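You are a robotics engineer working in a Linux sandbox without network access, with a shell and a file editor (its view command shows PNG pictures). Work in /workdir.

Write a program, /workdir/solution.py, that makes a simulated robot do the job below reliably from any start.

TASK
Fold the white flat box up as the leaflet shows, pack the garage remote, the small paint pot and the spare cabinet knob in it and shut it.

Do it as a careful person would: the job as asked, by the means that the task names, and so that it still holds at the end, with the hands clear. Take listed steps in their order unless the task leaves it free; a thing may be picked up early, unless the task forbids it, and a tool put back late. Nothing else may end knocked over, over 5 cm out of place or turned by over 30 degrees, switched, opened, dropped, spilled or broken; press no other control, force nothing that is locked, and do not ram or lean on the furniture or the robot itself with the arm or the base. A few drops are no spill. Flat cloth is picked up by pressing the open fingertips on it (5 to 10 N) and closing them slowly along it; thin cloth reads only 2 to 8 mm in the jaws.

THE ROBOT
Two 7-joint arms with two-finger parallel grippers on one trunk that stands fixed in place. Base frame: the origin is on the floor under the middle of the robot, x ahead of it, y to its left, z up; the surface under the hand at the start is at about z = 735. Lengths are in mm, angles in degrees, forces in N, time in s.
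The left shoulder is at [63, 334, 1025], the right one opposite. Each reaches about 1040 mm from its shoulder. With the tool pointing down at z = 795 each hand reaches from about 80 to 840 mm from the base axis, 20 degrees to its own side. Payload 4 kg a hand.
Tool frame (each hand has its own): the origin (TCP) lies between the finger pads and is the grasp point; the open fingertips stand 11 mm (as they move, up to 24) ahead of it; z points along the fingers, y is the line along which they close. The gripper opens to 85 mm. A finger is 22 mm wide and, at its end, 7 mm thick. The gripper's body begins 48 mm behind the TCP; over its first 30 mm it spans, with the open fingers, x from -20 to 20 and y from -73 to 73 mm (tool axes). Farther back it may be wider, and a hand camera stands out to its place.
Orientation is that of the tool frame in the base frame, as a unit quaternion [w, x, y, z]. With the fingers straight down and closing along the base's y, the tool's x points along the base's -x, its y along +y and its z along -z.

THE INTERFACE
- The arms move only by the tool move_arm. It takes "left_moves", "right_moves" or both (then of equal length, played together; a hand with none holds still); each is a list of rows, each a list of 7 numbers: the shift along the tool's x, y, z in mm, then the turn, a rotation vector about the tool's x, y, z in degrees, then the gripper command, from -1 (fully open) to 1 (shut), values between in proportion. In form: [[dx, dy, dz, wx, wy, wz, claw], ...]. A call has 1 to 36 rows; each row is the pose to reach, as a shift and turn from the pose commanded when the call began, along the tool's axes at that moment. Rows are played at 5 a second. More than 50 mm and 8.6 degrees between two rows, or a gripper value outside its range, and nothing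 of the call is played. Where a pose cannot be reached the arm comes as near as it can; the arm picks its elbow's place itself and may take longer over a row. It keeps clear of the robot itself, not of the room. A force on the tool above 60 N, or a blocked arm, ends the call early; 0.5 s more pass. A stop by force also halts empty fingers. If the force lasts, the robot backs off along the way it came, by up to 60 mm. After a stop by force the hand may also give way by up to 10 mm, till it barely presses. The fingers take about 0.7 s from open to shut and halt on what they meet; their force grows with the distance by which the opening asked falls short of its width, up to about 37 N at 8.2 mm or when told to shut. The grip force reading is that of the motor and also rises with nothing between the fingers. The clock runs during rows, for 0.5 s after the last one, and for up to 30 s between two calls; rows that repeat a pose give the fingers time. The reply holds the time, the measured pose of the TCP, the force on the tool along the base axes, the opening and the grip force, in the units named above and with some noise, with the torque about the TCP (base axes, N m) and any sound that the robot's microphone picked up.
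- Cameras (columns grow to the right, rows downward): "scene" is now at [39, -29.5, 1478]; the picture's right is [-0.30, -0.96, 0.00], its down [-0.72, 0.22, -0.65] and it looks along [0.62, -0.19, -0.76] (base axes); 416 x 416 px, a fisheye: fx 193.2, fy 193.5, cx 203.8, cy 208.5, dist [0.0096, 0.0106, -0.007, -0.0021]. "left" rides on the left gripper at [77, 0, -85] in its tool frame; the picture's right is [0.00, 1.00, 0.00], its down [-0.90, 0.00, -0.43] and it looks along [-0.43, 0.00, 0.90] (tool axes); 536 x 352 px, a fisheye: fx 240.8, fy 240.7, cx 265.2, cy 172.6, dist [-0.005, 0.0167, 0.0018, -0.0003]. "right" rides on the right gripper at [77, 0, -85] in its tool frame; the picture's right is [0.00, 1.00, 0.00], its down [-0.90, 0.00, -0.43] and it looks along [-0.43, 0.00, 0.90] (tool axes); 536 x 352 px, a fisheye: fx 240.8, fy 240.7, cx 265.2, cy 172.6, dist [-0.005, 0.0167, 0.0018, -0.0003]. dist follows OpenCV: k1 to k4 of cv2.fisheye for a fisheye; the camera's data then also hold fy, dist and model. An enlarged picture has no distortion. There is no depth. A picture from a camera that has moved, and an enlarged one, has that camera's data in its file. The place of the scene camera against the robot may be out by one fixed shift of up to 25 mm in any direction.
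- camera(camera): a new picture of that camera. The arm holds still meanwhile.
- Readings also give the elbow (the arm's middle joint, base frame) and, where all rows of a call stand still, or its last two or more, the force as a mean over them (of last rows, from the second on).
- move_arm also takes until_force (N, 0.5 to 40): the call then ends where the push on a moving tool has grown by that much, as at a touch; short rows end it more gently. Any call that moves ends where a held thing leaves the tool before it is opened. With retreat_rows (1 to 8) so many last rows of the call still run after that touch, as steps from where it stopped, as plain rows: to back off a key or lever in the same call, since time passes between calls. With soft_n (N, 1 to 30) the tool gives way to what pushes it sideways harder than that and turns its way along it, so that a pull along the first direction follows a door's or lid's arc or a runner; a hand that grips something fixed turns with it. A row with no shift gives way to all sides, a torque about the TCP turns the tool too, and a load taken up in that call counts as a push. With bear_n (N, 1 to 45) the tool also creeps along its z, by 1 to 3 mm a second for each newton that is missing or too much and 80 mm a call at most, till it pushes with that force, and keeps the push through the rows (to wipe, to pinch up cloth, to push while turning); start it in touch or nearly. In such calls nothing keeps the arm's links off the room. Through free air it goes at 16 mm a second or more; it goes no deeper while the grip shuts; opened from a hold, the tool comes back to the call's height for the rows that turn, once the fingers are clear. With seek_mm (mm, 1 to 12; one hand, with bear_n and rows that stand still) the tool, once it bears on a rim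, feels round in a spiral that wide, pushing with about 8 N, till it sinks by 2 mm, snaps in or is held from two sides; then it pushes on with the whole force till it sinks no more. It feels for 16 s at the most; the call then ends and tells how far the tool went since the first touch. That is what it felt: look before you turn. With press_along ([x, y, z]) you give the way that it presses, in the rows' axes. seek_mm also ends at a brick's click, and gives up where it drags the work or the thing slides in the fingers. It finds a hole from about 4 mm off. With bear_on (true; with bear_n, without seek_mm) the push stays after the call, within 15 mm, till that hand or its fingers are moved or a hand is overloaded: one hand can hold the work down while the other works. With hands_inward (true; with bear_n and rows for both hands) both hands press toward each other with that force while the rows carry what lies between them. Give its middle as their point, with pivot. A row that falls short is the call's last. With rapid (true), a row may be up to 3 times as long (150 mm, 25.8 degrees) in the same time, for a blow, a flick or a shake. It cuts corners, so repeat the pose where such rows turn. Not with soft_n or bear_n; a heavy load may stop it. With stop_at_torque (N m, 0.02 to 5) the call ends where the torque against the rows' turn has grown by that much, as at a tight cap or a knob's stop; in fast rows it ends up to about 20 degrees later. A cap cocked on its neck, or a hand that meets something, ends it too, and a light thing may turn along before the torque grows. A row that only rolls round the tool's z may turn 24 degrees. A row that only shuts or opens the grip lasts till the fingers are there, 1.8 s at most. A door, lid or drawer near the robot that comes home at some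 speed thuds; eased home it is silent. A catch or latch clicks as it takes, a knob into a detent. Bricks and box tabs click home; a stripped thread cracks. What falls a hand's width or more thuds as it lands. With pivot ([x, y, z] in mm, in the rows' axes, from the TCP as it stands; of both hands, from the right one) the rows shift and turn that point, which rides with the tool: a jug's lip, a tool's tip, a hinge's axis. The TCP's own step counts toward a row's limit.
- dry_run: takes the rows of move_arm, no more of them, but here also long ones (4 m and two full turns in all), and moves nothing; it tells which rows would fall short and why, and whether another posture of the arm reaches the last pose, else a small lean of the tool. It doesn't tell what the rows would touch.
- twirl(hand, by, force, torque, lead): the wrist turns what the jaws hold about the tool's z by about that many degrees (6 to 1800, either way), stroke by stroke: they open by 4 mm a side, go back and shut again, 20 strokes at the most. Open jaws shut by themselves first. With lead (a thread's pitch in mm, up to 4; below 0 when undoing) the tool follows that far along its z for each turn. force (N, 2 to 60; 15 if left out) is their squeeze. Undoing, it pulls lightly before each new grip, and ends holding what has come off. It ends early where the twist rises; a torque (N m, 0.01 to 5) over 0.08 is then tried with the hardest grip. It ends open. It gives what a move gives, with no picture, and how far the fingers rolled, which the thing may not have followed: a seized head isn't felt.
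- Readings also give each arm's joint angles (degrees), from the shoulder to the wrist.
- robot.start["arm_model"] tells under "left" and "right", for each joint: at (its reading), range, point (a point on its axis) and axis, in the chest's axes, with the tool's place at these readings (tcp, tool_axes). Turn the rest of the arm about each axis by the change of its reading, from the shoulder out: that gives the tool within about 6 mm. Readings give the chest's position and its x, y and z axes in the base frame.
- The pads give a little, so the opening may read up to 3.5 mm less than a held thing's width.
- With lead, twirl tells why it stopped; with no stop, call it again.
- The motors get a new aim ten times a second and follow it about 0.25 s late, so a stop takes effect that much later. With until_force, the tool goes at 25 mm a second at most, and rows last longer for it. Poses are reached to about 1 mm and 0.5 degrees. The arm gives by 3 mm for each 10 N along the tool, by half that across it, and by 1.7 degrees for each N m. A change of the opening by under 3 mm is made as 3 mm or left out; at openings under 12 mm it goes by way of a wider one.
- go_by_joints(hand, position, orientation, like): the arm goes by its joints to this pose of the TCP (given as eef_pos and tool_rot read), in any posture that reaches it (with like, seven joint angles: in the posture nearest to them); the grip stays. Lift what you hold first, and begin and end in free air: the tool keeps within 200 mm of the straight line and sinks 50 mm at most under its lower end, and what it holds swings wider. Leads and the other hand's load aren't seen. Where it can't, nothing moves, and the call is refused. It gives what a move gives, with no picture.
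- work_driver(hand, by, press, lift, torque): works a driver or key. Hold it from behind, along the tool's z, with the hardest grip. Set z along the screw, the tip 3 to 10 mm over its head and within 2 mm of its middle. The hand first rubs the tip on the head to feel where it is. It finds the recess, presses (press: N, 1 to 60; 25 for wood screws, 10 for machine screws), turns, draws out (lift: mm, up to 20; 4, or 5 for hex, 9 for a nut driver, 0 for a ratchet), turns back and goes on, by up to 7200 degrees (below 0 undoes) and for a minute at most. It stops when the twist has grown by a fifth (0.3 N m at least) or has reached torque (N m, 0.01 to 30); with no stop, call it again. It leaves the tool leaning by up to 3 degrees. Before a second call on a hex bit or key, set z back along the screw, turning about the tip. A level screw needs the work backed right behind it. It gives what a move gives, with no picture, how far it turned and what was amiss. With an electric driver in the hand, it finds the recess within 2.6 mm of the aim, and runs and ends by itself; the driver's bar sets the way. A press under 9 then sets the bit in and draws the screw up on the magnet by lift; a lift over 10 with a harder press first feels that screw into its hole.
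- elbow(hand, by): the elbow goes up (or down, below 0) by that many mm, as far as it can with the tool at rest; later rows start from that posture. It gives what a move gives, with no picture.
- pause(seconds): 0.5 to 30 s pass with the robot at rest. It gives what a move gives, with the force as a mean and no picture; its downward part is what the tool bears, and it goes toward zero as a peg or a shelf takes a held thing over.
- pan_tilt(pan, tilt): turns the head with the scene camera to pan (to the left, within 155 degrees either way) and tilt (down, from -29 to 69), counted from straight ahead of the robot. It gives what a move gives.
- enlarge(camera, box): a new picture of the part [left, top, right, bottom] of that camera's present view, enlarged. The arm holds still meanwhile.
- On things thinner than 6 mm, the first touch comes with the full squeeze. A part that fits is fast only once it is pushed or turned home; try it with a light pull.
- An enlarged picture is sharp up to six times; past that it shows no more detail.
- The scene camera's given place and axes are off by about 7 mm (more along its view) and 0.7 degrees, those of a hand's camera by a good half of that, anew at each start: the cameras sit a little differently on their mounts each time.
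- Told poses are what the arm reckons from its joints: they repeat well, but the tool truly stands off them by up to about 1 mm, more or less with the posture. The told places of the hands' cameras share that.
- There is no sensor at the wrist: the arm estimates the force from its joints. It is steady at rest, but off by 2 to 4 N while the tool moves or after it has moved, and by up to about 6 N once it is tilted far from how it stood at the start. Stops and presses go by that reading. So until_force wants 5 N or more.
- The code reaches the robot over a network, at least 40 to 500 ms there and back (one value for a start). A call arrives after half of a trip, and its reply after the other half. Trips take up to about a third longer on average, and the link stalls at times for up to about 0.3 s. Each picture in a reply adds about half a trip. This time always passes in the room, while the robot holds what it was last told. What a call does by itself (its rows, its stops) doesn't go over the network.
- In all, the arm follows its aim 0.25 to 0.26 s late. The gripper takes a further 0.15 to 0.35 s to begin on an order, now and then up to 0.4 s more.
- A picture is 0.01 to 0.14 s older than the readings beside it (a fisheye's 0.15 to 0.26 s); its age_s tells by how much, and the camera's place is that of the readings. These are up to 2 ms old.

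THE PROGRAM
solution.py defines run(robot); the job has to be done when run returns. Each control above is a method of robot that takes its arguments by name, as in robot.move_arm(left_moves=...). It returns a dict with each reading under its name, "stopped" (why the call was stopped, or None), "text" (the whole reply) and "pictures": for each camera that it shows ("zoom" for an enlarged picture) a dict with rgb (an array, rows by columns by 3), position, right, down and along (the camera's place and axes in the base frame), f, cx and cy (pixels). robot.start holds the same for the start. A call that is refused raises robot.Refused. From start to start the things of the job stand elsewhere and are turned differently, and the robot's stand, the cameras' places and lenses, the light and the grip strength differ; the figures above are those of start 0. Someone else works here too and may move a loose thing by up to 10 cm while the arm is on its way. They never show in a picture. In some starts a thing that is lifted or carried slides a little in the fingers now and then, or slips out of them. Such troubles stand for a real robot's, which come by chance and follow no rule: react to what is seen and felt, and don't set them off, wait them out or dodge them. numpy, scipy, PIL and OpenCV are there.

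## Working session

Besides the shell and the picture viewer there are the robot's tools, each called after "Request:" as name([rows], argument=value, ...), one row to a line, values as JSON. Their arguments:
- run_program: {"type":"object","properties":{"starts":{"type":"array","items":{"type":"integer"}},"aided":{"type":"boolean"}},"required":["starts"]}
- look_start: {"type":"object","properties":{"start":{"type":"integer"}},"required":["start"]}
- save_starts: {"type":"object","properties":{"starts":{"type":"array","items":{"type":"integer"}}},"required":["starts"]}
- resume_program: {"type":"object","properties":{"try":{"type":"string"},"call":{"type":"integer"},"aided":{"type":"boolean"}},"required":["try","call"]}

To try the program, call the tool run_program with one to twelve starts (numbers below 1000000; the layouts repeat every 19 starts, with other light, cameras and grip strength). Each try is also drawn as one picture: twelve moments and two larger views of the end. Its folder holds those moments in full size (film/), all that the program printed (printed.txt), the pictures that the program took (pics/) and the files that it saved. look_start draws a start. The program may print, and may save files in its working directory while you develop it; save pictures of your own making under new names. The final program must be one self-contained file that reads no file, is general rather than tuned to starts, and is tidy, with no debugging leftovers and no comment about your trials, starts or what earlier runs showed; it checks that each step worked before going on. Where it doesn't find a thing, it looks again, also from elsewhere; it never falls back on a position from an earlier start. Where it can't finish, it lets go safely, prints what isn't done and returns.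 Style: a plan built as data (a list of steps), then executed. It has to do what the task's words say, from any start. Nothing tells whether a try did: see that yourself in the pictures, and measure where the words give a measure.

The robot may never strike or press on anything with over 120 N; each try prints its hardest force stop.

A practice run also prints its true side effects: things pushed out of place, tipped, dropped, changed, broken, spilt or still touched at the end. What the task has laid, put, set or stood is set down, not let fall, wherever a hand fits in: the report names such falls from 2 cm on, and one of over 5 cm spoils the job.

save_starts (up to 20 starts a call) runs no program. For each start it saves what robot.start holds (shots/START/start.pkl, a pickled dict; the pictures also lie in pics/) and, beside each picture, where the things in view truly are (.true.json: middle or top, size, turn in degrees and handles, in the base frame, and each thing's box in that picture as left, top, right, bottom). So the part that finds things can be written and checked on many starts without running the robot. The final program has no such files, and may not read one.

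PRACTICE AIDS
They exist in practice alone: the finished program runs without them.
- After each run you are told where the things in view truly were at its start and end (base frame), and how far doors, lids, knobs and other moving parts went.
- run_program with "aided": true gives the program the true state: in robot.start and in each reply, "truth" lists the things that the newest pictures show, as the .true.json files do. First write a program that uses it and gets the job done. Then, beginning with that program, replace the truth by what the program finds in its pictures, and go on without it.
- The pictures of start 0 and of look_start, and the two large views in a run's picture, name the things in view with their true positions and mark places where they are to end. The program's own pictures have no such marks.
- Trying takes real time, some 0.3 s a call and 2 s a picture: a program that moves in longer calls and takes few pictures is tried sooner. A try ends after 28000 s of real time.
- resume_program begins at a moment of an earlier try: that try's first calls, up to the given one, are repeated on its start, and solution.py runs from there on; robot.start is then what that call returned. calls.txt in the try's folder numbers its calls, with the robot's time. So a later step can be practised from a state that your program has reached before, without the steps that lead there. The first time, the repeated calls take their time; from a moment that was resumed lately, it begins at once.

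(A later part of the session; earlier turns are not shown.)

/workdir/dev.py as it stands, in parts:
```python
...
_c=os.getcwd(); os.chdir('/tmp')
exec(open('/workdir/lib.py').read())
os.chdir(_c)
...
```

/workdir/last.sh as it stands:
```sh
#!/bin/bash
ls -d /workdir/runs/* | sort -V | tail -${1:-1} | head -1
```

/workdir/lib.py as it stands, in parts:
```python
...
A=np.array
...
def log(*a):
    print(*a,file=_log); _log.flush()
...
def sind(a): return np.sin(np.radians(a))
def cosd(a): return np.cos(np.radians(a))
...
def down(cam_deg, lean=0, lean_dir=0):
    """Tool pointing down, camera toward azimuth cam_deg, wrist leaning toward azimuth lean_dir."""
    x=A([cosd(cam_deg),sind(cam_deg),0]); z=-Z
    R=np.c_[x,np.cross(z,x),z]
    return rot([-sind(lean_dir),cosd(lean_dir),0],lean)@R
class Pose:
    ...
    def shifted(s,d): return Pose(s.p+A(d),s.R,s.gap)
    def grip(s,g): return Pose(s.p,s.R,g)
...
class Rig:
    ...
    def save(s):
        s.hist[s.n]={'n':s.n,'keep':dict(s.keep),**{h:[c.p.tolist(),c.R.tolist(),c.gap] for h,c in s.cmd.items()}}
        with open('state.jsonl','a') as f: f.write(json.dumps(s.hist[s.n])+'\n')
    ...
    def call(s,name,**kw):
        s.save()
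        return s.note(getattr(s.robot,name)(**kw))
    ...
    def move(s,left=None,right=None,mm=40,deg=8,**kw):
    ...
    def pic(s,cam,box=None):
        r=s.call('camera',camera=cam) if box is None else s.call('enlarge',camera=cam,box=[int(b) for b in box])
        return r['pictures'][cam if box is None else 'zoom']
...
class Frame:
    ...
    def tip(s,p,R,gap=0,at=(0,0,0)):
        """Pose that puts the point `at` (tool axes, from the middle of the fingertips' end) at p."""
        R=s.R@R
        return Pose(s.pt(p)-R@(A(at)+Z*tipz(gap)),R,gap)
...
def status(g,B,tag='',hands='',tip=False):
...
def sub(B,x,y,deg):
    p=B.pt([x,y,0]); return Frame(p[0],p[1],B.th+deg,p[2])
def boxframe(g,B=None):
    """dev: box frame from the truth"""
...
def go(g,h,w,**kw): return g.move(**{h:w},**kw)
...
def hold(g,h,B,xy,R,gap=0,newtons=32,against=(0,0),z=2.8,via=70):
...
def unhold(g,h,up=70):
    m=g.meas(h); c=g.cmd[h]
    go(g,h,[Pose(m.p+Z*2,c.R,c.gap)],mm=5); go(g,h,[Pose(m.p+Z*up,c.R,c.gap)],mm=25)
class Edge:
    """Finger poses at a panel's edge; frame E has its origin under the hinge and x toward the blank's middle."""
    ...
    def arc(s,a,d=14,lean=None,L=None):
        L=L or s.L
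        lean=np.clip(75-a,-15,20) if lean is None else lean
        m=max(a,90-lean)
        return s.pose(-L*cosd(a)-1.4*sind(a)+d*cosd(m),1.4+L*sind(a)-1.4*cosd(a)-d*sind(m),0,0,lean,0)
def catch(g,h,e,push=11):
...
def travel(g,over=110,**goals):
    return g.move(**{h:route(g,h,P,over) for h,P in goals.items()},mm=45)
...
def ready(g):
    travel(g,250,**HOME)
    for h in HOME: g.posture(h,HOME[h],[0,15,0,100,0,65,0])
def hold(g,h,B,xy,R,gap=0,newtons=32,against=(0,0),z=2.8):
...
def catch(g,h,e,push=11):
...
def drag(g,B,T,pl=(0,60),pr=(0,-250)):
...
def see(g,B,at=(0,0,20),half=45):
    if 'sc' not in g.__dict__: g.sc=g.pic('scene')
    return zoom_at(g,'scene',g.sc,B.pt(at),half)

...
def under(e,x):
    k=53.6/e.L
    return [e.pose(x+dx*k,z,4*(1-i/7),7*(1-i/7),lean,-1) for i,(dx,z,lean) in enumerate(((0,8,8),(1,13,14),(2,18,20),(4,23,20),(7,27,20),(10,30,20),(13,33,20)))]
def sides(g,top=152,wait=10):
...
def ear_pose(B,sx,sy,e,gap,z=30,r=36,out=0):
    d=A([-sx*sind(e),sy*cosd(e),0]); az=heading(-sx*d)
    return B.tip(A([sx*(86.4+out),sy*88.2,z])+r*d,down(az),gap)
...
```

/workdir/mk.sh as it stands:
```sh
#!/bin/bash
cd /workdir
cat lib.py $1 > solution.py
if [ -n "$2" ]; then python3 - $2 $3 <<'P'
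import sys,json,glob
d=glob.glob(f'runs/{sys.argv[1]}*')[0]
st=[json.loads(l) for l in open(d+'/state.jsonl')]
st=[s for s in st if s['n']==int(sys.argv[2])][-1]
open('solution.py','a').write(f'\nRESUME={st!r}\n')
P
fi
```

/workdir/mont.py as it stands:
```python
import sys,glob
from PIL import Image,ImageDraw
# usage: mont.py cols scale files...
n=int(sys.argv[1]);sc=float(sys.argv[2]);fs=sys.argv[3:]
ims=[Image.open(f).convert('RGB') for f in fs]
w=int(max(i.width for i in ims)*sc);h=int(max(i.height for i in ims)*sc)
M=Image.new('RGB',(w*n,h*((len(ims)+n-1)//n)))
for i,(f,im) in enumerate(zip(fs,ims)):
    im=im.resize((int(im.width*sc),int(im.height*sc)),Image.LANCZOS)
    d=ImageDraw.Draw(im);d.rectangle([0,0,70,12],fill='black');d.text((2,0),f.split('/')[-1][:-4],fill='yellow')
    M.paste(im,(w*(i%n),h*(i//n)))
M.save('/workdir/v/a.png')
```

View /workdir/v/a.png

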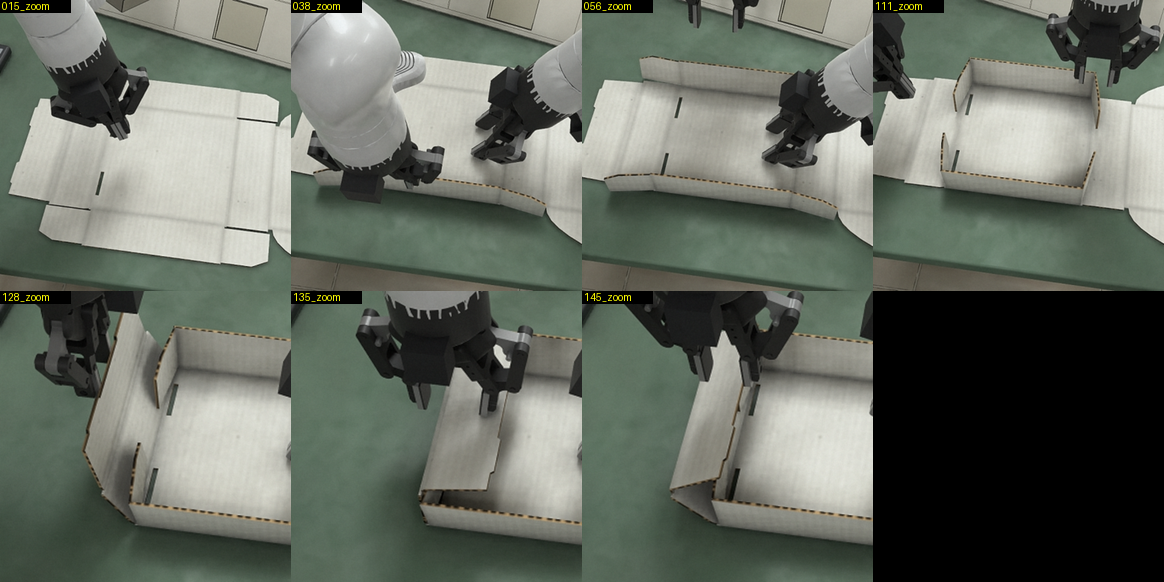

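```bash
cd /workdir
cat > e6.py <<'E'
def run(robot):
    g=Rig(robot); g.pic('scene'); B=boxframe(g); h='left'
    def stick(y,z,turn,gap=0):
        R=down(90-turn); w=11*abs(R[1,0])+(gap/2+7)*abs(R[1,1])
        return B.tip([0,y+w,z],R,gap)
    def over(a,r): return stick(90-r*sind(a)+1.4*cosd(a),54.4+r*cosd(a)+1.4*sind(a),90,np.interp(a,[0,60],[0,40]))
    g.move(left=[over(0,38),over(10,30),over(20,22)],mm=6); status(g,B,'over 20','l')
    for lo,hi in ((30,50),(60,70),(80,90),(100,110),(115,125)):
        g.move(left=[over(a,22) for a in range(lo,hi+1,10)],mm=4); status(g,B,f'over {hi}','l')
        if g.T['wall top']['now']>85: break
    g.call('pause',seconds=5); status(g,B,'held','l')
    see(g,B,(0,90,40),30); log('flat',g.n)
    def strad(a,r=30):
        yi=84.7-r*cosd(a)-1.4*sind(a); yo=93+np.interp(a,[10,50],[8,0])
        return B.tip([0,(yi+yo)/2,54.4-r*sind(a)+1.4*cosd(a)-4],down(0),yo-yi)
    for lo,hi in ((20,30),(40,50),(60,70),(80,90)):
        g.move(left=[strad(a) for a in range(lo,hi+1,5)]+[strad(hi)]*2,mm=6); status(g,B,f'down {hi} gap {g.r["left_finger_gap"]} {g.r["left_grip_force"]}','l')
    g.move(left=[strad(90).grip(0)]*5); status(g,B,f'pinch gap {g.r["left_finger_gap"]} {g.r["left_grip_force"]}','l')
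    g.move(left=[strad(90).grip(0).shifted([0,0,-12])],mm=3); status(g,B,f'pushed gap {g.r["left_finger_gap"]} {g.r["left_grip_force"]}','l')
    g.move(left=[strad(90).grip(0)]+[strad(90).grip(30)]*4+[strad(90).grip(30).shifted([0,0,80])],mm=20); unhold(g,'right'); see(g,B,(0,90,40),30); status(g,B,'front done')
    g.save()
E
./mk.sh e6.py 017 104
```

```text
(no output)
```

Request:
resume_program(try="017_start0", call=104, aided=true)

```text
start 0: the program ran to its end; ended at 291 s after 21 calls; force stops 0; side effects: none; picture: runs/018_start0/film.png
truly, at the start (base frame, mm): white flat box middle [483.0, 128.0, 736.0], turned -179.0 degrees; garage remote middle [586.0, 393.0, 743.0], turned -97.0 degrees; white flat box inside top [483.0, 126.0, 738.0], turned -179.0 degrees; small paint pot middle [445.0, -327.0, 748.0], turned 23.0 degrees; spare cabinet knob middle [460.0, 378.0, 747.0], turned -33.0 degrees; white flat box inner wall middle [480.0, 305.0, 736.0], turned to -0.0 degrees (shut 90.0, open 0.0); white flat box wall top middle [481.0, 276.0, 736.0], turned to -0.0 degrees (shut 90.0, open 0.0); white flat box front wall middle [481.0, 246.0, 736.0], turned to -0.0 degrees (shut 90.0, open 0.0); white flat box left front ear middle [594.0, 247.0, 736.0], turned to -0.0 degrees (shut 90.0, open 0.0); white flat box right front ear middle [368.0, 244.0, 736.0], turned to -0.0 degrees (shut 90.0, open 0.0); white flat box right back ear middle [371.0, 9.0, 736.0], turned to 0.0 degrees (shut 90.0, open 0.0); white flat box right lid wing middle [383.0, -108.0, 736.0], turned to 0.0 degrees (shut 90.0, open 0.0); white flat box back wall middle [484.0, 9.0, 736.0], turned to -0.0 degrees (shut 90.0, open 0.0); white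 flat box lid middle [485.0, -104.0, 736.0], turned to 0.0 degrees (shut 90.0, open 0.0); white flat box right side middle [369.0, 126.0, 736.0], turned to 0.0 degrees (shut 90.0, open 0.0); white flat box lid flap middle [487.0, -212.0, 736.0], turned to 0.0 degrees (shut 90.0, open 0.0)
truly, at the end (base frame, mm): white flat box middle [457.0, 100.0, 737.0], turned -180.0 degrees; garage remote middle [586.0, 393.0, 743.0], turned -97.0 degrees; white flat box inside top [457.0, 99.0, 738.0], turned -180.0 degrees; small paint pot middle [445.0, -327.0, 748.0], turned 23.0 degrees; spare cabinet knob middle [460.0, 378.0, 747.0], turned -33.0 degrees; white flat box inner wall middle [457.0, 216.0, 810.0], turned to 7.0 degrees (shut 90.0, open 0.0); white flat box wall top middle [457.0, 224.0, 781.0], turned to 49.3 degrees (shut 90.0, open 0.0); white flat box left back ear middle [518.0, 7.0, 765.0], turned to 79.2 degrees (shut 90.0, open 0.0); white flat box front wall middle [457.0, 209.0, 757.0], turned to 51.5 degrees (shut 90.0, open 0.0); white flat box right back ear middle [398.0, 7.0, 765.0], turned to 79.5 degrees (shut 90.0, open 0.0); white flat box left front ear middle [517.0, 192.0, 766.0], turned to 83.3 degrees (shut 90.0, open 0.0); white flat box right front ear middle [397.0, 191.0, 765.0], turned to 84.1 degrees (shut 90.0, open 0.0); white flat box back wall middle [458.0, -18.0, 737.0], turned to 0.0 degrees (shut 90.0, open 0.0); white flat box left side middle [546.0, 101.0, 763.0], turned to 84.9 degrees (shut 90.0, open 0.0); white flat box right side middle [369.0, 100.0, 763.0], turned to 85.9 degrees (shut 90.0, open 0.0); white flat box lid middle [459.0, -131.0, 736.0], turned to -0.0 degrees (shut 90.0, open 0.0)
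truly, parts that move: white flat box inner wall turns from 90 (shut) to 0 (open) degrees: -0 at the start, -0 to 18.9 on the way, 7 at the end; white flat box wall top turns from 90 (shut) to 0 (open) degrees: -0 at the start, -0.2 to 92.8 on the way, 49.3 at the end; white flat box front wall turns from 90 (shut) to 0 (open) degrees: -0 at the start, -0.3 to 93 on the way, 51.5 at the end; white flat box left front ear turns from 90 (shut) to 0 (open) degrees: -0 at the start, -17.6 to 151 on the way, 83.3 at the end; white flat box right front ear turns from 90 (shut) to 0 (open) degrees: -0 at the start, -22 to 151 on the way, 84.1 at the end; white flat box right back ear turns from 90 (shut) to 0 (open) degrees: 0 at the start, -21.9 to 150.3 on the way, 79.5 at the end; white flat box right lid wing turns from 90 (shut) to 0 (open) degrees: 0 at the start, 0 to 0 on the way, 0 at the end; white flat box back wall turns from 90 (shut) to 0 (open) degrees: -0 at the start, -0.1 to 0.1 on the way, 0 at the end
```

```bash
cd /workdir && D=$(./last.sh); echo $D; cat $D/log.txt; tail -3 $D/calls.txt
```

```text
/workdir/runs/018_start0
[106] over 20 L:e(-0.5,0.7,2.6) F(0.3,3.1,3.9) Ls=81 Rs=82 Lf=98 Rf=98 Lb=79 Rb=80 FW=92 WT=12 IW=10 box(457,100,736) y-180 t0
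[107] over 50 L:e(0.1,0.8,3.8) F(-0.5,3.3,5.3) Rs=81 Lf=108 Rf=111 FW=93 WT=19 IW=12
[108] over 70 L:e(0.5,0.2,3.8) F(0.7,2.1,4.5) Lf=106 Rf=108 WT=25
[109] over 90 L:e(0.4,-0.5,5.2) F(0.2,1.4,5.9) Ls=80 Lf=105 Rf=106 FW=92 WT=30
[110] over 110 L:e(0.7,-2.5,5.9) F(0.1,-0.8,8.2) Ls=81 Lf=97 Rf=96 FW=91 WT=42
[111] over 125 L:e(0.7,-2.8,6.4) F(0.8,-1.4,9.2) Lf=92 Rf=91 FW=86 WT=52 IW=14
[112] held L:e(0.8,-1.7,5.0) F(1.6,-0.6,7.1) Ls=82 Rs=82 Lf=89 Rf=88 FW=84 WT=57 IW=13
flat 114
[115] down 30 gap 43.6 2.3 L:e(-0.2,-0.3,4.5) F(0.1,1.4,6.1) Ls=83 Rs=83 Lf=100 Rf=100 FW=91 WT=60 IW=10
[116] down 50 gap 34.1 9.0 L:e(0.6,3.0,8.7) F(-1.5,7.9,15.5) Ls=84 Rs=84 Lf=101 Rf=101 WT=63 IW=18
[117] down 70 gap 32.4 20.0 L:e(0.8,0.4,11.8) F(-1.9,3.9,20.5) WT=65 IW=19
[118] down 90 gap 33.1 19.5 L:e(1.0,-2.7,10.6) F(-1.0,-0.1,17.0) Ls=86 Rs=86 Lf=98 Rf=98 FW=88 WT=77 IW=13
[119] pinch gap 33.5 19.1 L:e(0.9,-2.3,9.6) F(-0.6,0.4,15.0) Ls=87 Rs=87 Lf=97 Rf=97 WT=80 IW=12
[120] pushed gap 37.2 14.2 L:e(1.0,-1.2,8.7) F(-0.5,-0.5,13.3) Ls=90 Rs=90 Lf=90 Rf=90 FW=86 WT=93 IW=17
   # 121 stopped in row 5 (left hand): the held thing left the tool; the commanded pose is now the measured one
[125] front done Ls=85 Rs=86 Lf=83 Rf=84 FW=52 WT=49 IW=7 box(457,100,737) y-180 t0
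123 289.4 s move_arm
124 290.7 s move_arm
125 290.9 s enlarge
```

```bash
cd /workdir && D=$(./last.sh); ls $D/pics $D/film; python3 mont.py 2 1.2 $D/pics/*zoom.png
```

```text
/workdir/runs/018_start0/film:
00_0s.png
01_19s.png
02_37s.png
03_64s.png
04_85s.png
05_109s.png
06_133s.png
07_161s.png
08_197s.png
09_236s.png
10_267s.png
11_291s.png

/workdir/runs/018_start0/pics:
134_scene.json
134_scene.png
143_scene.json
143_scene.png
144_zoom.json
144_zoom.png
156_zoom.json
156_zoom.png
```

View /workdir/v/a.png

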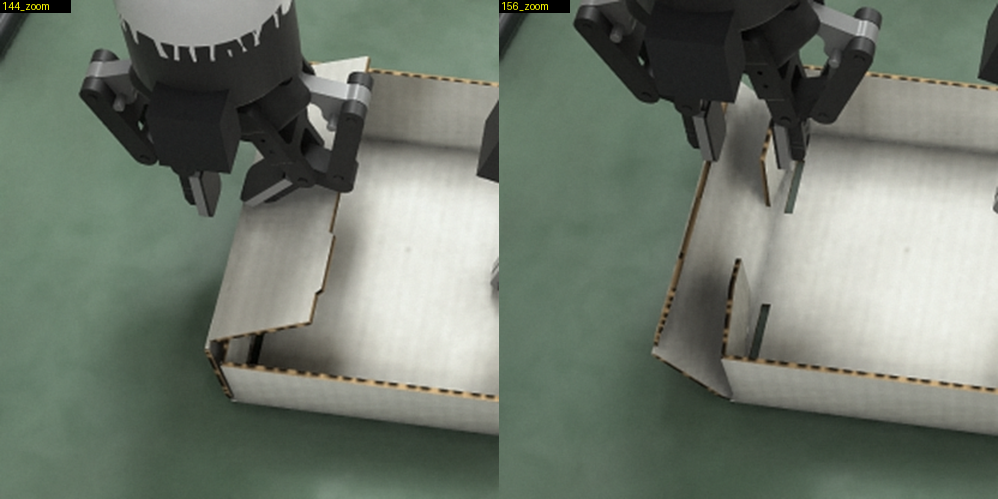

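```bash
cd /workdir
python3 - <<'E'
s=open('/workdir/e6.py').read()
s=s.replace("90,np.interp(a,[0,60],[0,40]))","90,0)")
s=s.replace("""    def strad(a,r=30):""","""    g.move(left=[stick(48,61,90),stick(48,64,90,10),stick(48,64,90,25),stick(48,64,90,46),stick(48,64,90,46),stick(48,64,90,46)],mm=6); status(g,B,'opened','l')
    def strad(a,r=30):""")
s=s.replace("((20,30),(40,50)","((0,10),(20,30),(40,50)")
open('/workdir/e6.py','w').write(s)
E
./mk.sh e6.py 017 104
```

```text
(no output)
```

Request:
resume_program(try="017_start0", call=104, aided=true)

```text
start 0: the program ran to its end; ended at 288 s after 22 calls; force stops 0; side effects: none; picture: runs/019_start0/film.png
truly, at the start (base frame, mm): white flat box middle [483.0, 128.0, 736.0], turned -179.0 degrees; garage remote middle [586.0, 393.0, 743.0], turned -97.0 degrees; white flat box inside top [483.0, 126.0, 738.0], turned -179.0 degrees; small paint pot middle [445.0, -327.0, 748.0], turned 23.0 degrees; spare cabinet knob middle [460.0, 378.0, 747.0], turned -33.0 degrees; white flat box inner wall middle [480.0, 305.0, 736.0], turned to -0.0 degrees (shut 90.0, open 0.0); white flat box wall top middle [481.0, 276.0, 736.0], turned to -0.0 degrees (shut 90.0, open 0.0); white flat box front wall middle [481.0, 246.0, 736.0], turned to -0.0 degrees (shut 90.0, open 0.0); white flat box left front ear middle [594.0, 247.0, 736.0], turned to -0.0 degrees (shut 90.0, open 0.0); white flat box right front ear middle [368.0, 244.0, 736.0], turned to -0.0 degrees (shut 90.0, open 0.0); white flat box right back ear middle [371.0, 9.0, 736.0], turned to 0.0 degrees (shut 90.0, open 0.0); white flat box right lid wing middle [383.0, -108.0, 736.0], turned to 0.0 degrees (shut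 90.0, open 0.0); white flat box back wall middle [484.0, 9.0, 736.0], turned to -0.0 degrees (shut 90.0, open 0.0); white flat box lid middle [485.0, -104.0, 736.0], turned to 0.0 degrees (shut 90.0, open 0.0); white flat box right side middle [369.0, 126.0, 736.0], turned to 0.0 degrees (shut 90.0, open 0.0); white flat box lid flap middle [487.0, -212.0, 736.0], turned to 0.0 degrees (shut 90.0, open 0.0)
truly, at the end (base frame, mm): white flat box middle [457.0, 101.0, 737.0], turned -180.0 degrees; garage remote middle [586.0, 393.0, 743.0], turned -97.0 degrees; white flat box inside top [457.0, 99.0, 738.0], turned -180.0 degrees; small paint pot middle [445.0, -327.0, 748.0], turned 23.0 degrees; spare cabinet knob middle [460.0, 378.0, 747.0], turned -33.0 degrees; white flat box inner wall middle [457.0, 202.0, 801.0], turned to 36.6 degrees (shut 90.0, open 0.0); white flat box wall top middle [457.0, 224.0, 782.0], turned to 54.0 degrees (shut 90.0, open 0.0); white flat box left back ear middle [518.0, 7.0, 765.0], turned to 79.2 degrees (shut 90.0, open 0.0); white flat box right back ear middle [398.0, 7.0, 765.0], turned to 79.5 degrees (shut 90.0, open 0.0); white flat box front wall middle [457.0, 209.0, 758.0], turned to 52.1 degrees (shut 90.0, open 0.0); white flat box right front ear middle [398.0, 191.0, 765.0], turned to 84.2 degrees (shut 90.0, open 0.0); white flat box left front ear middle [517.0, 192.0, 766.0], turned to 83.4 degrees (shut 90.0, open 0.0); white flat box back wall middle [458.0, -18.0, 736.0], turned to -0.0 degrees (shut 90.0, open 0.0); white flat box left side middle [546.0, 101.0, 763.0], turned to 84.9 degrees (shut 90.0, open 0.0); white flat box right side middle [369.0, 100.0, 763.0], turned to 85.9 degrees (shut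 90.0, open 0.0); white flat box lid middle [458.0, -131.0, 736.0], turned to -0.0 degrees (shut 90.0, open 0.0)
truly, parts that move: white flat box inner wall turns from 90 (shut) to 0 (open) degrees: -0 at the start, -0 to 67.1 on the way, 36.6 at the end; white flat box wall top turns from 90 (shut) to 0 (open) degrees: -0 at the start, -0 to 97.3 on the way, 54 at the end; white flat box front wall turns from 90 (shut) to 0 (open) degrees: -0 at the start, -0 to 92.7 on the way, 52.1 at the end; white flat box left front ear turns from 90 (shut) to 0 (open) degrees: -0 at the start, -0 to 106.6 on the way, 83.4 at the end; white flat box right front ear turns from 90 (shut) to 0 (open) degrees: -0 at the start, -0 to 107.9 on the way, 84.2 at the end; white flat box right back ear turns from 90 (shut) to 0 (open) degrees: 0 at the start, 0 to 79.5 on the way, 79.5 at the end; white flat box right lid wing turns from 90 (shut) to 0 (open) degrees: 0 at the start, 0 to 0 on the way, 0 at the end; white flat box back wall turns from 90 (shut) to 0 (open) degrees: -0 at the start, -0 to -0 on the way, -0 at the end
```

```bash
cd /workdir && D=$(./last.sh); echo $D; cat $D/log.txt; tail -1 $D/calls.txt
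```

```text
/workdir/runs/019_start0
[106] over 20 L:e(-0.4,0.7,3.0) F(0.2,3.6,3.8) Ls=81 Rs=82 Lf=98 Rf=99 Lb=79 Rb=80 FW=92 WT=12 IW=9 box(457,100,736) y-180 t0
[107] over 50 L:e(-0.2,0.9,3.8) F(-0.5,5.0,4.8) Lf=107 Rf=108 FW=93 WT=26 IW=12
[108] over 70 L:e(-0.4,-0.5,4.6) F(-1.2,2.1,6.6) Lf=105 FW=92 WT=43
[109] over 90 L:e(-0.3,-1.3,7.2) F(-2.1,0.8,11.4) Ls=82 Lf=104 Rf=104 WT=57
[110] over 110 L:e(-0.4,-2.7,13.0) F(-4.7,0.6,22.3) WT=56 IW=21
[111] over 125 L:e(-0.2,-4.9,16.2) F(-7.5,-2.9,30.5) WT=52 IW=35
[112] held L:e(-0.1,-4.8,14.5) F(-6.3,-3.3,27.2) Ls=85 Rs=85 FW=91 WT=58 IW=36
flat 114
[115] opened L:e(-0.6,-0.6,2.7) F(-1.0,-1.2,1.5) Lf=89 Rf=89 FW=85 WT=56 IW=29
[116] down 10 gap 46.4 0.7 L:e(-0.2,-0.8,3.0) F(0.6,0.1,3.5) Ls=86 Rs=86 Lf=90 Rf=90 WT=67 IW=40
[117] down 30 gap 39.3 0.7 L:e(-0.3,-0.3,2.7) F(0.1,0.9,3.2) Ls=88 Rs=88 FW=87 WT=76 IW=46
[118] down 50 gap 28.3 3.0 L:e(0.2,0.8,3.5) F(-0.8,2.3,4.3) Ls=90 Rs=90 Lf=92 Rf=92 FW=90 WT=92 IW=47
[119] down 70 gap 21.2 3.7 L:e(0.1,0.3,4.6) F(-0.5,1.1,5.1) Lf=90 Rf=90 WT=97 IW=58
[120] down 90 gap 18.9 28.5 L:e(0.2,-2.8,5.6) F(-1.2,-3.7,7.0) FW=89 WT=95 IW=66 box(457,101,736) y-180 t0
[121] pinch gap 18.9 27.5 L:e(0.2,-2.7,5.7) F(-1.1,-3.4,7.1) WT=94 IW=67
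[122] pushed gap 18.9 27.5 L:e(0.3,-2.7,17.6) F(-7.3,-0.6,32.7)
[126] front done Ls=85 Rs=86 Lf=83 Rf=84 FW=52 WT=54 IW=37 box(457,101,737) y-180 t0
126 288.2 s enlarge
```

```bash
cd /workdir
cat > e7.py <<'E'
def strip(fw,wt,iw,rho):
    """(y,z) of the inner wall's outer face, rho from its crease"""
    a,b,c=fw,fw+wt,fw+wt+iw; u=lambda t:A([cosd(t),sind(t)])
    return A([91.6,1.4])+53*u(a)+6.9*u(b)+rho*u(c)+1.4*u(c-90)
def run(robot):
    g=Rig(robot); g.pic('scene'); B=boxframe(g); h='left'
    def stick(q,rho=38,gap=0,dz=-2.5):
        y,z=strip(*q,rho); return B.tip([0,y+7+gap/2,z+dz],down(0),gap)
    for w in (((92,12,10),(92,25,13),(91,42,13)),((86,52,13),(85,62,14)),((85,72,14),(85,78,14))):
        g.move(left=[stick(q) for q in w],mm=5); status(g,B,f'{w[-1]}','l')
    g.move(left=[stick((85,74,14),gap=k,dz=0) for k in (14,30,45,56,56,56)],mm=20); status(g,B,'opened','l')
    def strad(q,rho=42,dz=-2.5):
        yi,z=strip(*q,rho); yo=93+54*cosd(q[0])+np.interp(z,[40,54],[0,6])
        return B.tip([0,(yi+yo)/2,z+dz],down(0),yo-yi)
    for w,dz in ((((86,80,20),(87,84,28)),-2.5),(((88,86,38),(88,88,48)),-2.5),(((89,86,58),(89,84,66)),-1),(((89,78,78),(90,74,88)),1),(((90,70,100),(90,70,110)),3)):
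        g.move(left=[strad(q,dz=dz) for q in w]+[strad(w[-1],dz=dz)]*2,mm=4); status(g,B,f'{w[-1]} gap {g.r["left_finger_gap"]} {g.r["left_grip_force"]}','l')
    P=g.cmd[h].grip(0)
    g.move(left=[P]*5); status(g,B,f'pinch gap {g.r["left_finger_gap"]} {g.r["left_grip_force"]}','l'); log('pinched',g.n)
    for d in (6,12,18):
        g.move(left=[P.shifted([0,0,-d])],mm=3); status(g,B,f'pushed gap {g.r["left_finger_gap"]} {g.r["left_grip_force"]}','l')
    g.move(left=[P.shifted([0,0,-4])]+[P.grip(30)]*4+[P.grip(30).shifted([0,0,80])],mm=20); unhold(g,'right'); see(g,B,(0,90,40),30); status(g,B,'front done')
    g.save()
E
./mk.sh e7.py 017 104
```

```text
(no output)
```

Request:
resume_program(try="017_start0", call=104, aided=true)

```text
start 0: the program ran to its end; ended at 282 s after 19 calls; force stops 0; side effects: none; picture: runs/020_start0/film.png
truly, at the start (base frame, mm): white flat box middle [483.0, 128.0, 736.0], turned -179.0 degrees; garage remote middle [586.0, 393.0, 743.0], turned -97.0 degrees; white flat box inside top [483.0, 126.0, 738.0], turned -179.0 degrees; small paint pot middle [445.0, -327.0, 748.0], turned 23.0 degrees; spare cabinet knob middle [460.0, 378.0, 747.0], turned -33.0 degrees; white flat box inner wall middle [480.0, 305.0, 736.0], turned to -0.0 degrees (shut 90.0, open 0.0); white flat box wall top middle [481.0, 276.0, 736.0], turned to -0.0 degrees (shut 90.0, open 0.0); white flat box front wall middle [481.0, 246.0, 736.0], turned to -0.0 degrees (shut 90.0, open 0.0); white flat box left front ear middle [594.0, 247.0, 736.0], turned to -0.0 degrees (shut 90.0, open 0.0); white flat box right front ear middle [368.0, 244.0, 736.0], turned to -0.0 degrees (shut 90.0, open 0.0); white flat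 box right back ear middle [371.0, 9.0, 736.0], turned to 0.0 degrees (shut 90.0, open 0.0); white flat box right lid wing middle [383.0, -108.0, 736.0], turned to 0.0 degrees (shut 90.0, open 0.0); white flat box back wall middle [484.0, 9.0, 736.0], turned to -0.0 degrees (shut 90.0, open 0.0); white flat box lid middle [485.0, -104.0, 736.0], turned to 0.0 degrees (shut 90.0, open 0.0); white flat box right side middle [369.0, 126.0, 736.0], turned to 0.0 degrees (shut 90.0, open 0.0); white flat box lid flap middle [487.0, -212.0, 736.0], turned to 0.0 degrees (shut 90.0, open 0.0)
truly, at the end (base frame, mm): white flat box middle [457.0, 100.0, 737.0], turned -180.0 degrees; garage remote middle [586.0, 393.0, 743.0], turned -97.0 degrees; white flat box inside top [457.0, 99.0, 738.0], turned -180.0 degrees; small paint pot middle [445.0, -327.0, 748.0], turned 23.0 degrees; spare cabinet knob middle [460.0, 378.0, 747.0], turned -33.0 degrees; white flat box inner wall middle [457.0, 202.0, 796.0], turned to 69.8 degrees (shut 90.0, open 0.0); white flat box wall top middle [456.0, 225.0, 782.0], turned to 32.7 degrees (shut 90.0, open 0.0); white flat box left back ear middle [518.0, 7.0, 765.0], turned to 79.2 degrees (shut 90.0, open 0.0); white flat box right back ear middle [398.0, 6.0, 765.0], turned to 79.5 degrees (shut 90.0, open 0.0); white flat box front wall middle [457.0, 209.0, 757.0], turned to 51.5 degrees (shut 90.0, open 0.0); white flat box right front ear middle [397.0, 191.0, 765.0], turned to 84.1 degrees (shut 90.0, open 0.0); white flat box left front ear middle [517.0, 192.0, 766.0], turned to 83.3 degrees (shut 90.0, open 0.0); white flat box back wall middle [458.0, -18.0, 736.0], turned to -0.0 degrees (shut 90.0, open 0.0); white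 flat box left side middle [546.0, 101.0, 763.0], turned to 84.9 degrees (shut 90.0, open 0.0); white flat box right side middle [369.0, 100.0, 763.0], turned to 85.9 degrees (shut 90.0, open 0.0); white flat box lid middle [458.0, -131.0, 736.0], turned to -0.0 degrees (shut 90.0, open 0.0)
truly, parts that move: white flat box inner wall turns from 90 (shut) to 0 (open) degrees: -0 at the start, -0 to 121.1 on the way, 69.8 at the end; white flat box wall top turns from 90 (shut) to 0 (open) degrees: -0 at the start, -0 to 60.4 on the way, 32.7 at the end; white flat box front wall turns from 90 (shut) to 0 (open) degrees: -0 at the start, -0 to 92.5 on the way, 51.5 at the end; white flat box left front ear turns from 90 (shut) to 0 (open) degrees: -0 at the start, -0 to 104.7 on the way, 83.3 at the end; white flat box right front ear turns from 90 (shut) to 0 (open) degrees: -0 at the start, -0 to 106.3 on the way, 84.1 at the end; white flat box right back ear turns from 90 (shut) to 0 (open) degrees: 0 at the start, 0 to 79.5 on the way, 79.5 at the end; white flat box right lid wing turns from 90 (shut) to 0 (open) degrees: 0 at the start, 0 to 0 on the way, 0 at the end; white flat box back wall turns from 90 (shut) to 0 (open) degrees: -0 at the start, -0 to -0 on the way, -0 at the end
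```

```bash
cd /workdir && D=$(./last.sh); echo $D; cat $D/log.txt; tail -1 $D/calls.txt
```

```text
/workdir/runs/020_start0
[106] (91, 42, 13) L:e(-0.6,0.1,3.0) F(-1.1,4.3,2.7) Ls=81 Rs=82 Lf=105 Rf=106 Lb=79 Rb=80 FW=92 WT=37 IW=13 box(457,100,736) y-180 t0
[107] (85, 62, 14) L:e(0.7,-1.4,5.0) F(0.5,1.2,4.5) Lf=99 Rf=100 WT=48 IW=14
[108] (85, 78, 14) L:e(0.8,-1.4,5.3) F(-0.3,1.1,5.4) Lf=98 Rf=98 FW=91 WT=43 IW=41
[109] opened L:e(-0.4,-1.6,3.1) F(0.6,-0.8,1.8) Lf=97 Rf=96 WT=44 IW=35
[110] (87, 84, 28) gap 51.6 1.9 L:e(-0.2,-1.9,4.5) F(0.6,0.7,4.8) Ls=82 Lf=93 Rf=93 FW=90 WT=38 IW=68
[111] (88, 88, 48) gap 43.9 11.5 L:e(-0.3,-1.5,10.9) F(-3.0,2.8,17.3) Ls=83 Rs=83 Lf=92 Rf=92 FW=91 WT=30 IW=97
[112] (89, 84, 66) gap 36.8 15.6 L:e(-0.2,-0.8,12.9) F(-3.4,3.2,21.4) Ls=84 Rs=84 Lf=90 Rf=90 FW=89 WT=35 IW=106
[113] (90, 74, 88) gap 24.1 8.3 L:e(0.6,0.2,9.3) F(-2.8,3.3,14.0) Ls=86 Rs=86 FW=90 WT=43 IW=109
[114] (90, 70, 110) gap 12.0 7.8 L:e(0.6,-0.7,3.9) F(0.9,-0.4,4.8) Ls=87 Rs=87 WT=54 IW=121
[115] pinch gap 9.2 29.1 L:e(0.6,0.6,3.2) F(1.7,2.0,2.7) Ls=88 Rs=88 WT=58
pinched 115
[116] pushed gap 9.2 29.3 L:e(0.6,0.6,9.2) F(-2.2,3.2,17.2) WT=59
[117] pushed gap 9.2 28.9 L:e(0.6,0.6,15.1) F(-5.3,4.6,30.4) WT=60 IW=120
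[118] pushed gap 9.2 30.0 L:e(1.2,0.6,18.2) F(-5.9,5.0,34.4) IW=119
[123] front done Ls=85 Rs=86 Lf=83 Rf=84 FW=52 WT=33 IW=70 box(457,100,737) y-180 t0
123 281.8 s enlarge
```

```bash
cd /workdir
python3 - <<'E'
s=open('/workdir/lib.py').read()
s+='''
def ear(g,h,sx,sy,top=152,wait=0,r=44,z=26):
    B=boxframe(g); P=lambda e,gap,z=z,out=0: ear_pose(B,sx,sy,e,gap,z,r,out)
    travel(g,**{h:P(0,70,70,out=17)}); go(g,h,P(0,70,out=17),mm=12)
    go(g,h,[P(0,20,out=5),P(0,0),P(0,0),P(0,0)],mm=12); status(g,B,f'pinched gap {g.r[h+"_finger_gap"]} {g.r[h+"_grip_force"]}',h[0])
    go(g,h,[P(e,0) for e in np.linspace(0,top,30)],deg=8); status(g,B,'   top',h[0])
    if wait: g.call('pause',seconds=wait)
    go(g,h,[P(e,0) for e in np.linspace(top,95,10)]+[P(95,20),P(95,30),P(95,30),P(95,30,90)],mm=20); status(g,B,'   rel')
def strip(fw,wt,iw,rho):
    """(y,z) of the inner wall's outer face, rho from its crease"""
    a,b,c=fw,fw+wt,fw+wt+iw; u=lambda t:A([cosd(t),sind(t)])
    return A([91.6,1.4])+53*u(a)+6.9*u(b)+rho*u(c)+1.4*u(c-90)
def front_up(g):
    h='left'; B=boxframe(g); hold(g,'right',B,(0,-40),down(270,18,270),0,25); B=boxframe(g)
    e=Edge(sub(B,0,91.6,-90),111.1,gap=30)
    x=catch(g,h,e,6); status(g,B,'caught')
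    g.move(left=under(e,x),mm=6); status(g,B,'raised','l')
    g.move(left=[e.arc(a,16) for a in range(30,76,5)],mm=8); status(g,B,'75','l')
    def stick(y,z,turn,gap=0):
        R=down(90-turn); w=11*abs(R[1,0])+(gap/2+7)*abs(R[1,1])
        return B.tip([0,y+w,z],R,gap)
    y75=91.6+95*cosd(75)+2
    g.move(left=[stick(y75,92,0),stick(y75,92,0)]+[stick(y75,92,t) for t in range(15,91,15)],deg=8)
    g.move(left=[stick(91.6+95*cosd(a)+1.4,95*sind(a),90) for a in (80,85,90)],mm=6); status(g,B,'90','l')
'''
open('/workdir/lib.py','w').write(s)
E
cat > e8.py <<'E'
def roll_in(g):
    B=boxframe(g); h='left'
    def stick(q,rho=26,gap=0,dz=-3):
        y,z=strip(*q,rho); return B.tip([0,y+7+gap/2,z+dz],down(0),gap)
    g.move(left=stick((91,10,9),34),mm=5)
    for w in (((91,25,10),(91,42,10)),((90,55,10),(89,68,10)),((88,80,10),(88,90,12))):
        g.move(left=[stick(q) for q in w],mm=4); status(g,B,f'{w[-1]}','l')
    g.move(left=[stick((87,80,8),36,gap=k,dz=0) for k in (0,14,30,45,54,54,54)],mm=20); status(g,B,'opened','l')
    def strad(q,rho=36,dz=-2.5):
        yi,z=strip(*q,rho); yo=93+54*cosd(q[0])+np.interp(z,[40,54],[0,6])
        return B.tip([0,(yi+yo)/2,z+dz],down(0),yo-yi)
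    for w,rho,dz in ((((88,86,16),(88,88,26)),36,-2.5),(((88,88,36),(88,88,46)),37,-2.5),(((89,88,56),(89,88,64)),38,-1),(((89,84,74),(90,80,84)),40,2),(((90,74,96),(90,74,106)),40,4)):
        g.move(left=[strad(q,rho,dz) for q in w]+[strad(w[-1],rho,dz)]*2,mm=4); status(g,B,f'{w[-1]} gap {g.r["left_finger_gap"]} {g.r["left_grip_force"]}','l')
    P=g.cmd[h].grip(0)
    g.move(left=[P]*5); status(g,B,f'pinch gap {g.r["left_finger_gap"]} {g.r["left_grip_force"]}','l'); log('pinched',g.n)
    for d in (8,16):
        g.move(left=[P.shifted([0,0,-d])],mm=3); status(g,B,f'pushed gap {g.r["left_finger_gap"]} {g.r["left_grip_force"]}','l')
    g.move(left=[P.shifted([0,0,-4])]+[P.grip(30)]*4+[P.grip(30).shifted([0,0,80])],mm=20); unhold(g,'right'); see(g,B,(0,90,40),30); status(g,B,'front done')
def run(robot):
    g=Rig(robot); B=boxframe(g)
    g.call('pan_tilt',pan=8,tilt=58)
    ready(g)
    drag(g,B,Frame(450,96,0)); see(g,B); status(g,B,'after drag')
    travel(g,left=B.tip([-70,150,120],down(0),46))
    sides(g,160,15); log('sides done',g.n)
    hold(g,'right',boxframe(g),(0,-200),down(270,20,270),0,15)
    ear(g,'left',-1,1,164,8); ear(g,'left',1,1,164,8); unhold(g,'right'); 
    hold(g,'left',boxframe(g),(0,150),down(90,20,90),0,15)
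    ear(g,'right',-1,-1,160); ear(g,'right',1,-1,160); unhold(g,'left'); see(g,boxframe(g)); status(g,B,'ears done')
    front_up(g); roll_in(g)
    g.save()
E
./mk.sh e8.py
```

```text
(no output)
```

Request:
run_program(starts=[0], aided=true)

```text
start 0: the program ran to its end; ended at 306 s after 121 calls; force stops 0; side effects: none; picture: runs/021_start0/film.png
truly, at the start (base frame, mm): white flat box middle [483.0, 128.0, 736.0], turned -179.0 degrees; garage remote middle [586.0, 393.0, 743.0], turned -97.0 degrees; white flat box inside top [483.0, 126.0, 738.0], turned -179.0 degrees; small paint pot middle [445.0, -327.0, 748.0], turned 23.0 degrees; spare cabinet knob middle [460.0, 378.0, 747.0], turned -33.0 degrees; white flat box inner wall middle [480.0, 305.0, 736.0], turned to -0.0 degrees (shut 90.0, open 0.0); white flat box wall top middle [481.0, 276.0, 736.0], turned to -0.0 degrees (shut 90.0, open 0.0); white flat box front wall middle [481.0, 246.0, 736.0], turned to -0.0 degrees (shut 90.0, open 0.0); white flat box left front ear middle [594.0, 247.0, 736.0], turned to -0.0 degrees (shut 90.0, open 0.0); white flat box right front ear middle [368.0, 244.0, 736.0], turned to -0.0 degrees (shut 90.0, open 0.0); white flat box right back ear middle [371.0, 9.0, 736.0], turned to 0.0 degrees (shut 90.0, open 0.0); white flat box right lid wing middle [383.0, -108.0, 736.0], turned to 0.0 degrees (shut 90.0, open 0.0); white flat box back wall middle [484.0, 9.0, 736.0], turned to -0.0 degrees (shut 90.0, open 0.0); white flat box lid middle [485.0, -104.0, 736.0], turned to 0.0 degrees (shut 90.0, open 0.0); white flat box right side middle [369.0, 126.0, 736.0], turned to 0.0 degrees (shut 90.0, open 0.0); white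 flat box lid flap middle [487.0, -212.0, 736.0], turned to 0.0 degrees (shut 90.0, open 0.0)
truly, at the end (base frame, mm): white flat box middle [466.0, 101.0, 737.0], turned 178.0 degrees; garage remote middle [586.0, 393.0, 743.0], turned -97.0 degrees; white flat box inside top [465.0, 99.0, 738.0], turned 178.0 degrees; small paint pot middle [445.0, -327.0, 748.0], turned 23.0 degrees; spare cabinet knob middle [460.0, 378.0, 747.0], turned -33.0 degrees; white flat box inner wall middle [469.0, 201.0, 798.0], turned to 39.9 degrees (shut 90.0, open 0.0); white flat box wall top middle [470.0, 224.0, 782.0], turned to 56.7 degrees (shut 90.0, open 0.0); white flat box left back ear middle [520.0, 7.0, 764.0], turned to 82.2 degrees (shut 90.0, open 0.0); white flat box front wall middle [469.0, 209.0, 758.0], turned to 51.9 degrees (shut 90.0, open 0.0); white flat box left front ear middle [526.0, 188.0, 764.0], turned to 89.2 degrees (shut 90.0, open 0.0); white flat box back wall middle [461.0, -17.0, 737.0], turned to 0.0 degrees (shut 90.0, open 0.0); white flat box left side middle [552.0, 98.0, 763.0], turned to 88.8 degrees (shut 90.0, open 0.0); white flat box right side middle [355.0, 105.0, 747.0], turned to 23.5 degrees (shut 90.0, open 0.0); white flat box right back ear middle [351.0, -13.0, 747.0], turned to 0.0 degrees (shut 90.0, open 0.0); white flat box right front ear middle [359.0, 222.0, 747.0], turned to 0.0 degrees (shut 90.0, open 0.0); white flat box lid middle [457.0, -130.0, 737.0], turned to -0.0 degrees (shut 90.0, open 0.0)
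truly, parts that move: white flat box inner wall turns from 90 (shut) to 0 (open) degrees: -0 at the start, -0 to 72.5 on the way, 39.9 at the end; white flat box wall top turns from 90 (shut) to 0 (open) degrees: -0 at the start, -0.2 to 98.9 on the way, 56.7 at the end; white flat box front wall turns from 90 (shut) to 0 (open) degrees: -0 at the start, -0 to 90.7 on the way, 51.9 at the end; white flat box left front ear turns from 90 (shut) to 0 (open) degrees: -0 at the start, -33.7 to 157 on the way, 89.2 at the end; white flat box right front ear turns from 90 (shut) to 0 (open) degrees: -0 at the start, -0 to -0 on the way, 0 at the end; white flat box right back ear turns from 90 (shut) to 0 (open) degrees: 0 at the start, 0 to 0 on the way, 0 at the end; white flat box right lid wing turns from 90 (shut) to 0 (open) degrees: 0 at the start, 0 to 0.1 on the way, 0.1 at the end; white flat box back wall turns from 90 (shut) to 0 (open) degrees: -0 at the start, -0.6 to 0.1 on the way, 0 at the end
```

```bash
cd /workdir && D=$(./last.sh); echo $D; grep -v "press x\|table z\|hold \|caught F" $D/log.txt; tail -1 $D/calls.txt
```

```text
/workdir/runs/021_start0
[9] dragged L:e(1.2,0.3,2.5) F(1.0,3.2,4.2) R:e(2.8,-0.7,2.4) F(1.3,3.1,5.9) box(455,99,736) y180 t0
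[12] after drag box(455,99,737) y180 t0
[25] caught Rs=8 box(457,99,736) y180 t0
[26] raised L:e(-4.2,0.3,2.2) F(-7.8,2.9,-0.3) Rs=43 box(458,99,736) y179 t0
[27] over L:e(-1.5,-0.4,0.4) F(0.1,0.9,0.1) R:e(7.8,3.8,15.3) F(3.7,2.5,26.4) Rs=24 box(467,99,736) y177 t0
[28] held
[29] released R:e(7.5,3.5,15.3) F(3.5,2.0,26.3)
[31] up
[38] caught Ls=11 box(464,99,736) y177 t0
[39] raised L:e(2.1,0.0,1.9) F(7.7,2.4,-0.3) Ls=45 box(463,99,736) y178 t0
[40] over L:e(4.3,-2.1,10.4) F(4.8,0.7,14.0) R:e(4.5,3.5,15.4) F(-0.0,0.5,28.2) Ls=143 Lf=-17 Lb=-17
[41] held Ls=148 Lf=-34 Lb=-34
[42] released R:e(4.4,3.5,15.4) F(-0.4,0.1,28.6) Ls=88 Lf=-16 Lb=-16
[44] up
   # 45 stopped in row 4 (right hand): the held thing left the tool; the commanded pose is now the measured one
sides done 47
[56] pinched gap 0.0 23.7 L:e(-1.4,-0.5,2.3) F(-0.5,1.2,-1.2) box(466,98,737) y178 t0
[58]    top L:e(-1.2,-0.0,1.4) F(1.0,-0.7,-0.5)
[60]    rel
[63] pinched gap 3.2 31.5 L:e(-0.8,0.4,1.5) F(0.7,1.9,-1.4) Ls=90 Lf=0 box(465,98,737) y178 t0
[65]    top L:e(-4.9,1.4,1.7) F(-8.2,6.0,4.9) Ls=88 Lf=157 box(465,98,736) y178 t0
[67]    rel Lf=93 BW=-1 box(465,98,737) y178 t0
[77] pinched gap 0.0 23.5 R:e(0.2,0.1,-0.0) F(-0.6,1.5,0.2)
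[78]    top R:e(0.3,0.2,0.1) F(1.4,0.5,-0.4)
[79]    rel
[82] pinched gap 2.9 31.4 R:e(0.5,0.2,0.5) F(0.7,0.5,-0.6) Ls=90 Lb=0 BW=0 box(466,98,737) y178 t0
[83]    top R:e(-1.3,-1.3,0.8) F(-1.9,-3.4,1.6) Ls=89 Lb=157 box(465,98,737) y178 t0
[84]    rel Lb=82 box(466,98,737) y178 t0
[87] ears done box(465,98,737) y178 t0
[100] raised L:e(-1.1,0.9,1.6) F(-0.8,5.3,-2.3) FW=13 WT=9 IW=8
[101] 75 L:e(-1.0,0.2,1.5) F(-0.2,2.1,-0.1) FW=67 WT=8 IW=7 box(465,97,736) y178 t0
[103] 90 L:e(-1.1,-0.1,1.1) F(-0.6,2.7,-2.2) FW=88 WT=5 IW=5
[105] (91, 42, 10) L:e(-0.6,-0.2,3.5) F(-0.4,3.4,4.1) Lf=96 FW=91 WT=36 IW=13
[106] (89, 68, 10) L:e(-0.5,-2.7,4.2) F(-0.4,0.5,4.4) WT=60
[107] (88, 90, 12) L:e(-0.7,-2.5,4.5) F(-0.3,-1.3,5.9) Lf=94 FW=89 WT=88 IW=10
[108] opened L:e(-1.1,-1.2,2.0) F(1.2,-0.4,1.9) Lf=93 FW=88 WT=77 IW=6
[109] (88, 88, 26) gap 43.6 0.6 L:e(-0.7,-0.8,2.2) F(-0.0,0.8,3.1) Ls=90 FW=91 WT=97 IW=11
[110] (88, 88, 46) gap 36.8 1.2 L:e(-0.8,-1.4,3.6) F(0.8,-0.1,5.4) FW=90 WT=99 IW=27
   # 111 stopped in row 5 (left hand): the held thing left the tool; the commanded pose is now the measured one
[112] (89, 88, 64) gap 29.2 3.7 L:e(-0.1,2.7,2.3) F(-1.7,4.1,4.8) Lf=91 WT=98 IW=48 box(466,101,736) y178 t0
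[113] (90, 80, 84) gap 22.4 4.8 L:e(0.3,3.1,2.9) F(-1.9,4.7,5.6) Lf=90 WT=97 IW=59
[114] (90, 74, 106) gap 20.0 33.3 L:e(0.3,-0.4,1.8) F(-0.3,-0.8,2.6) FW=89 WT=95 IW=66
[115] pinch gap 19.6 31.1 L:e(0.3,-0.2,1.9) F(0.2,-0.9,2.2) WT=92 IW=69
pinched 115
[116] pushed gap 19.2 30.7 L:e(0.2,-0.0,9.9) F(-4.3,2.0,22.8) WT=90 IW=72
[117] pushed gap 19.2 30.0 L:e(0.3,-0.0,17.8) F(-8.2,3.4,37.7)
[121] front done Ls=89 Lf=89 FW=52 WT=57 IW=40 box(466,101,737) y178 t0
121 305.6 s enlarge
```

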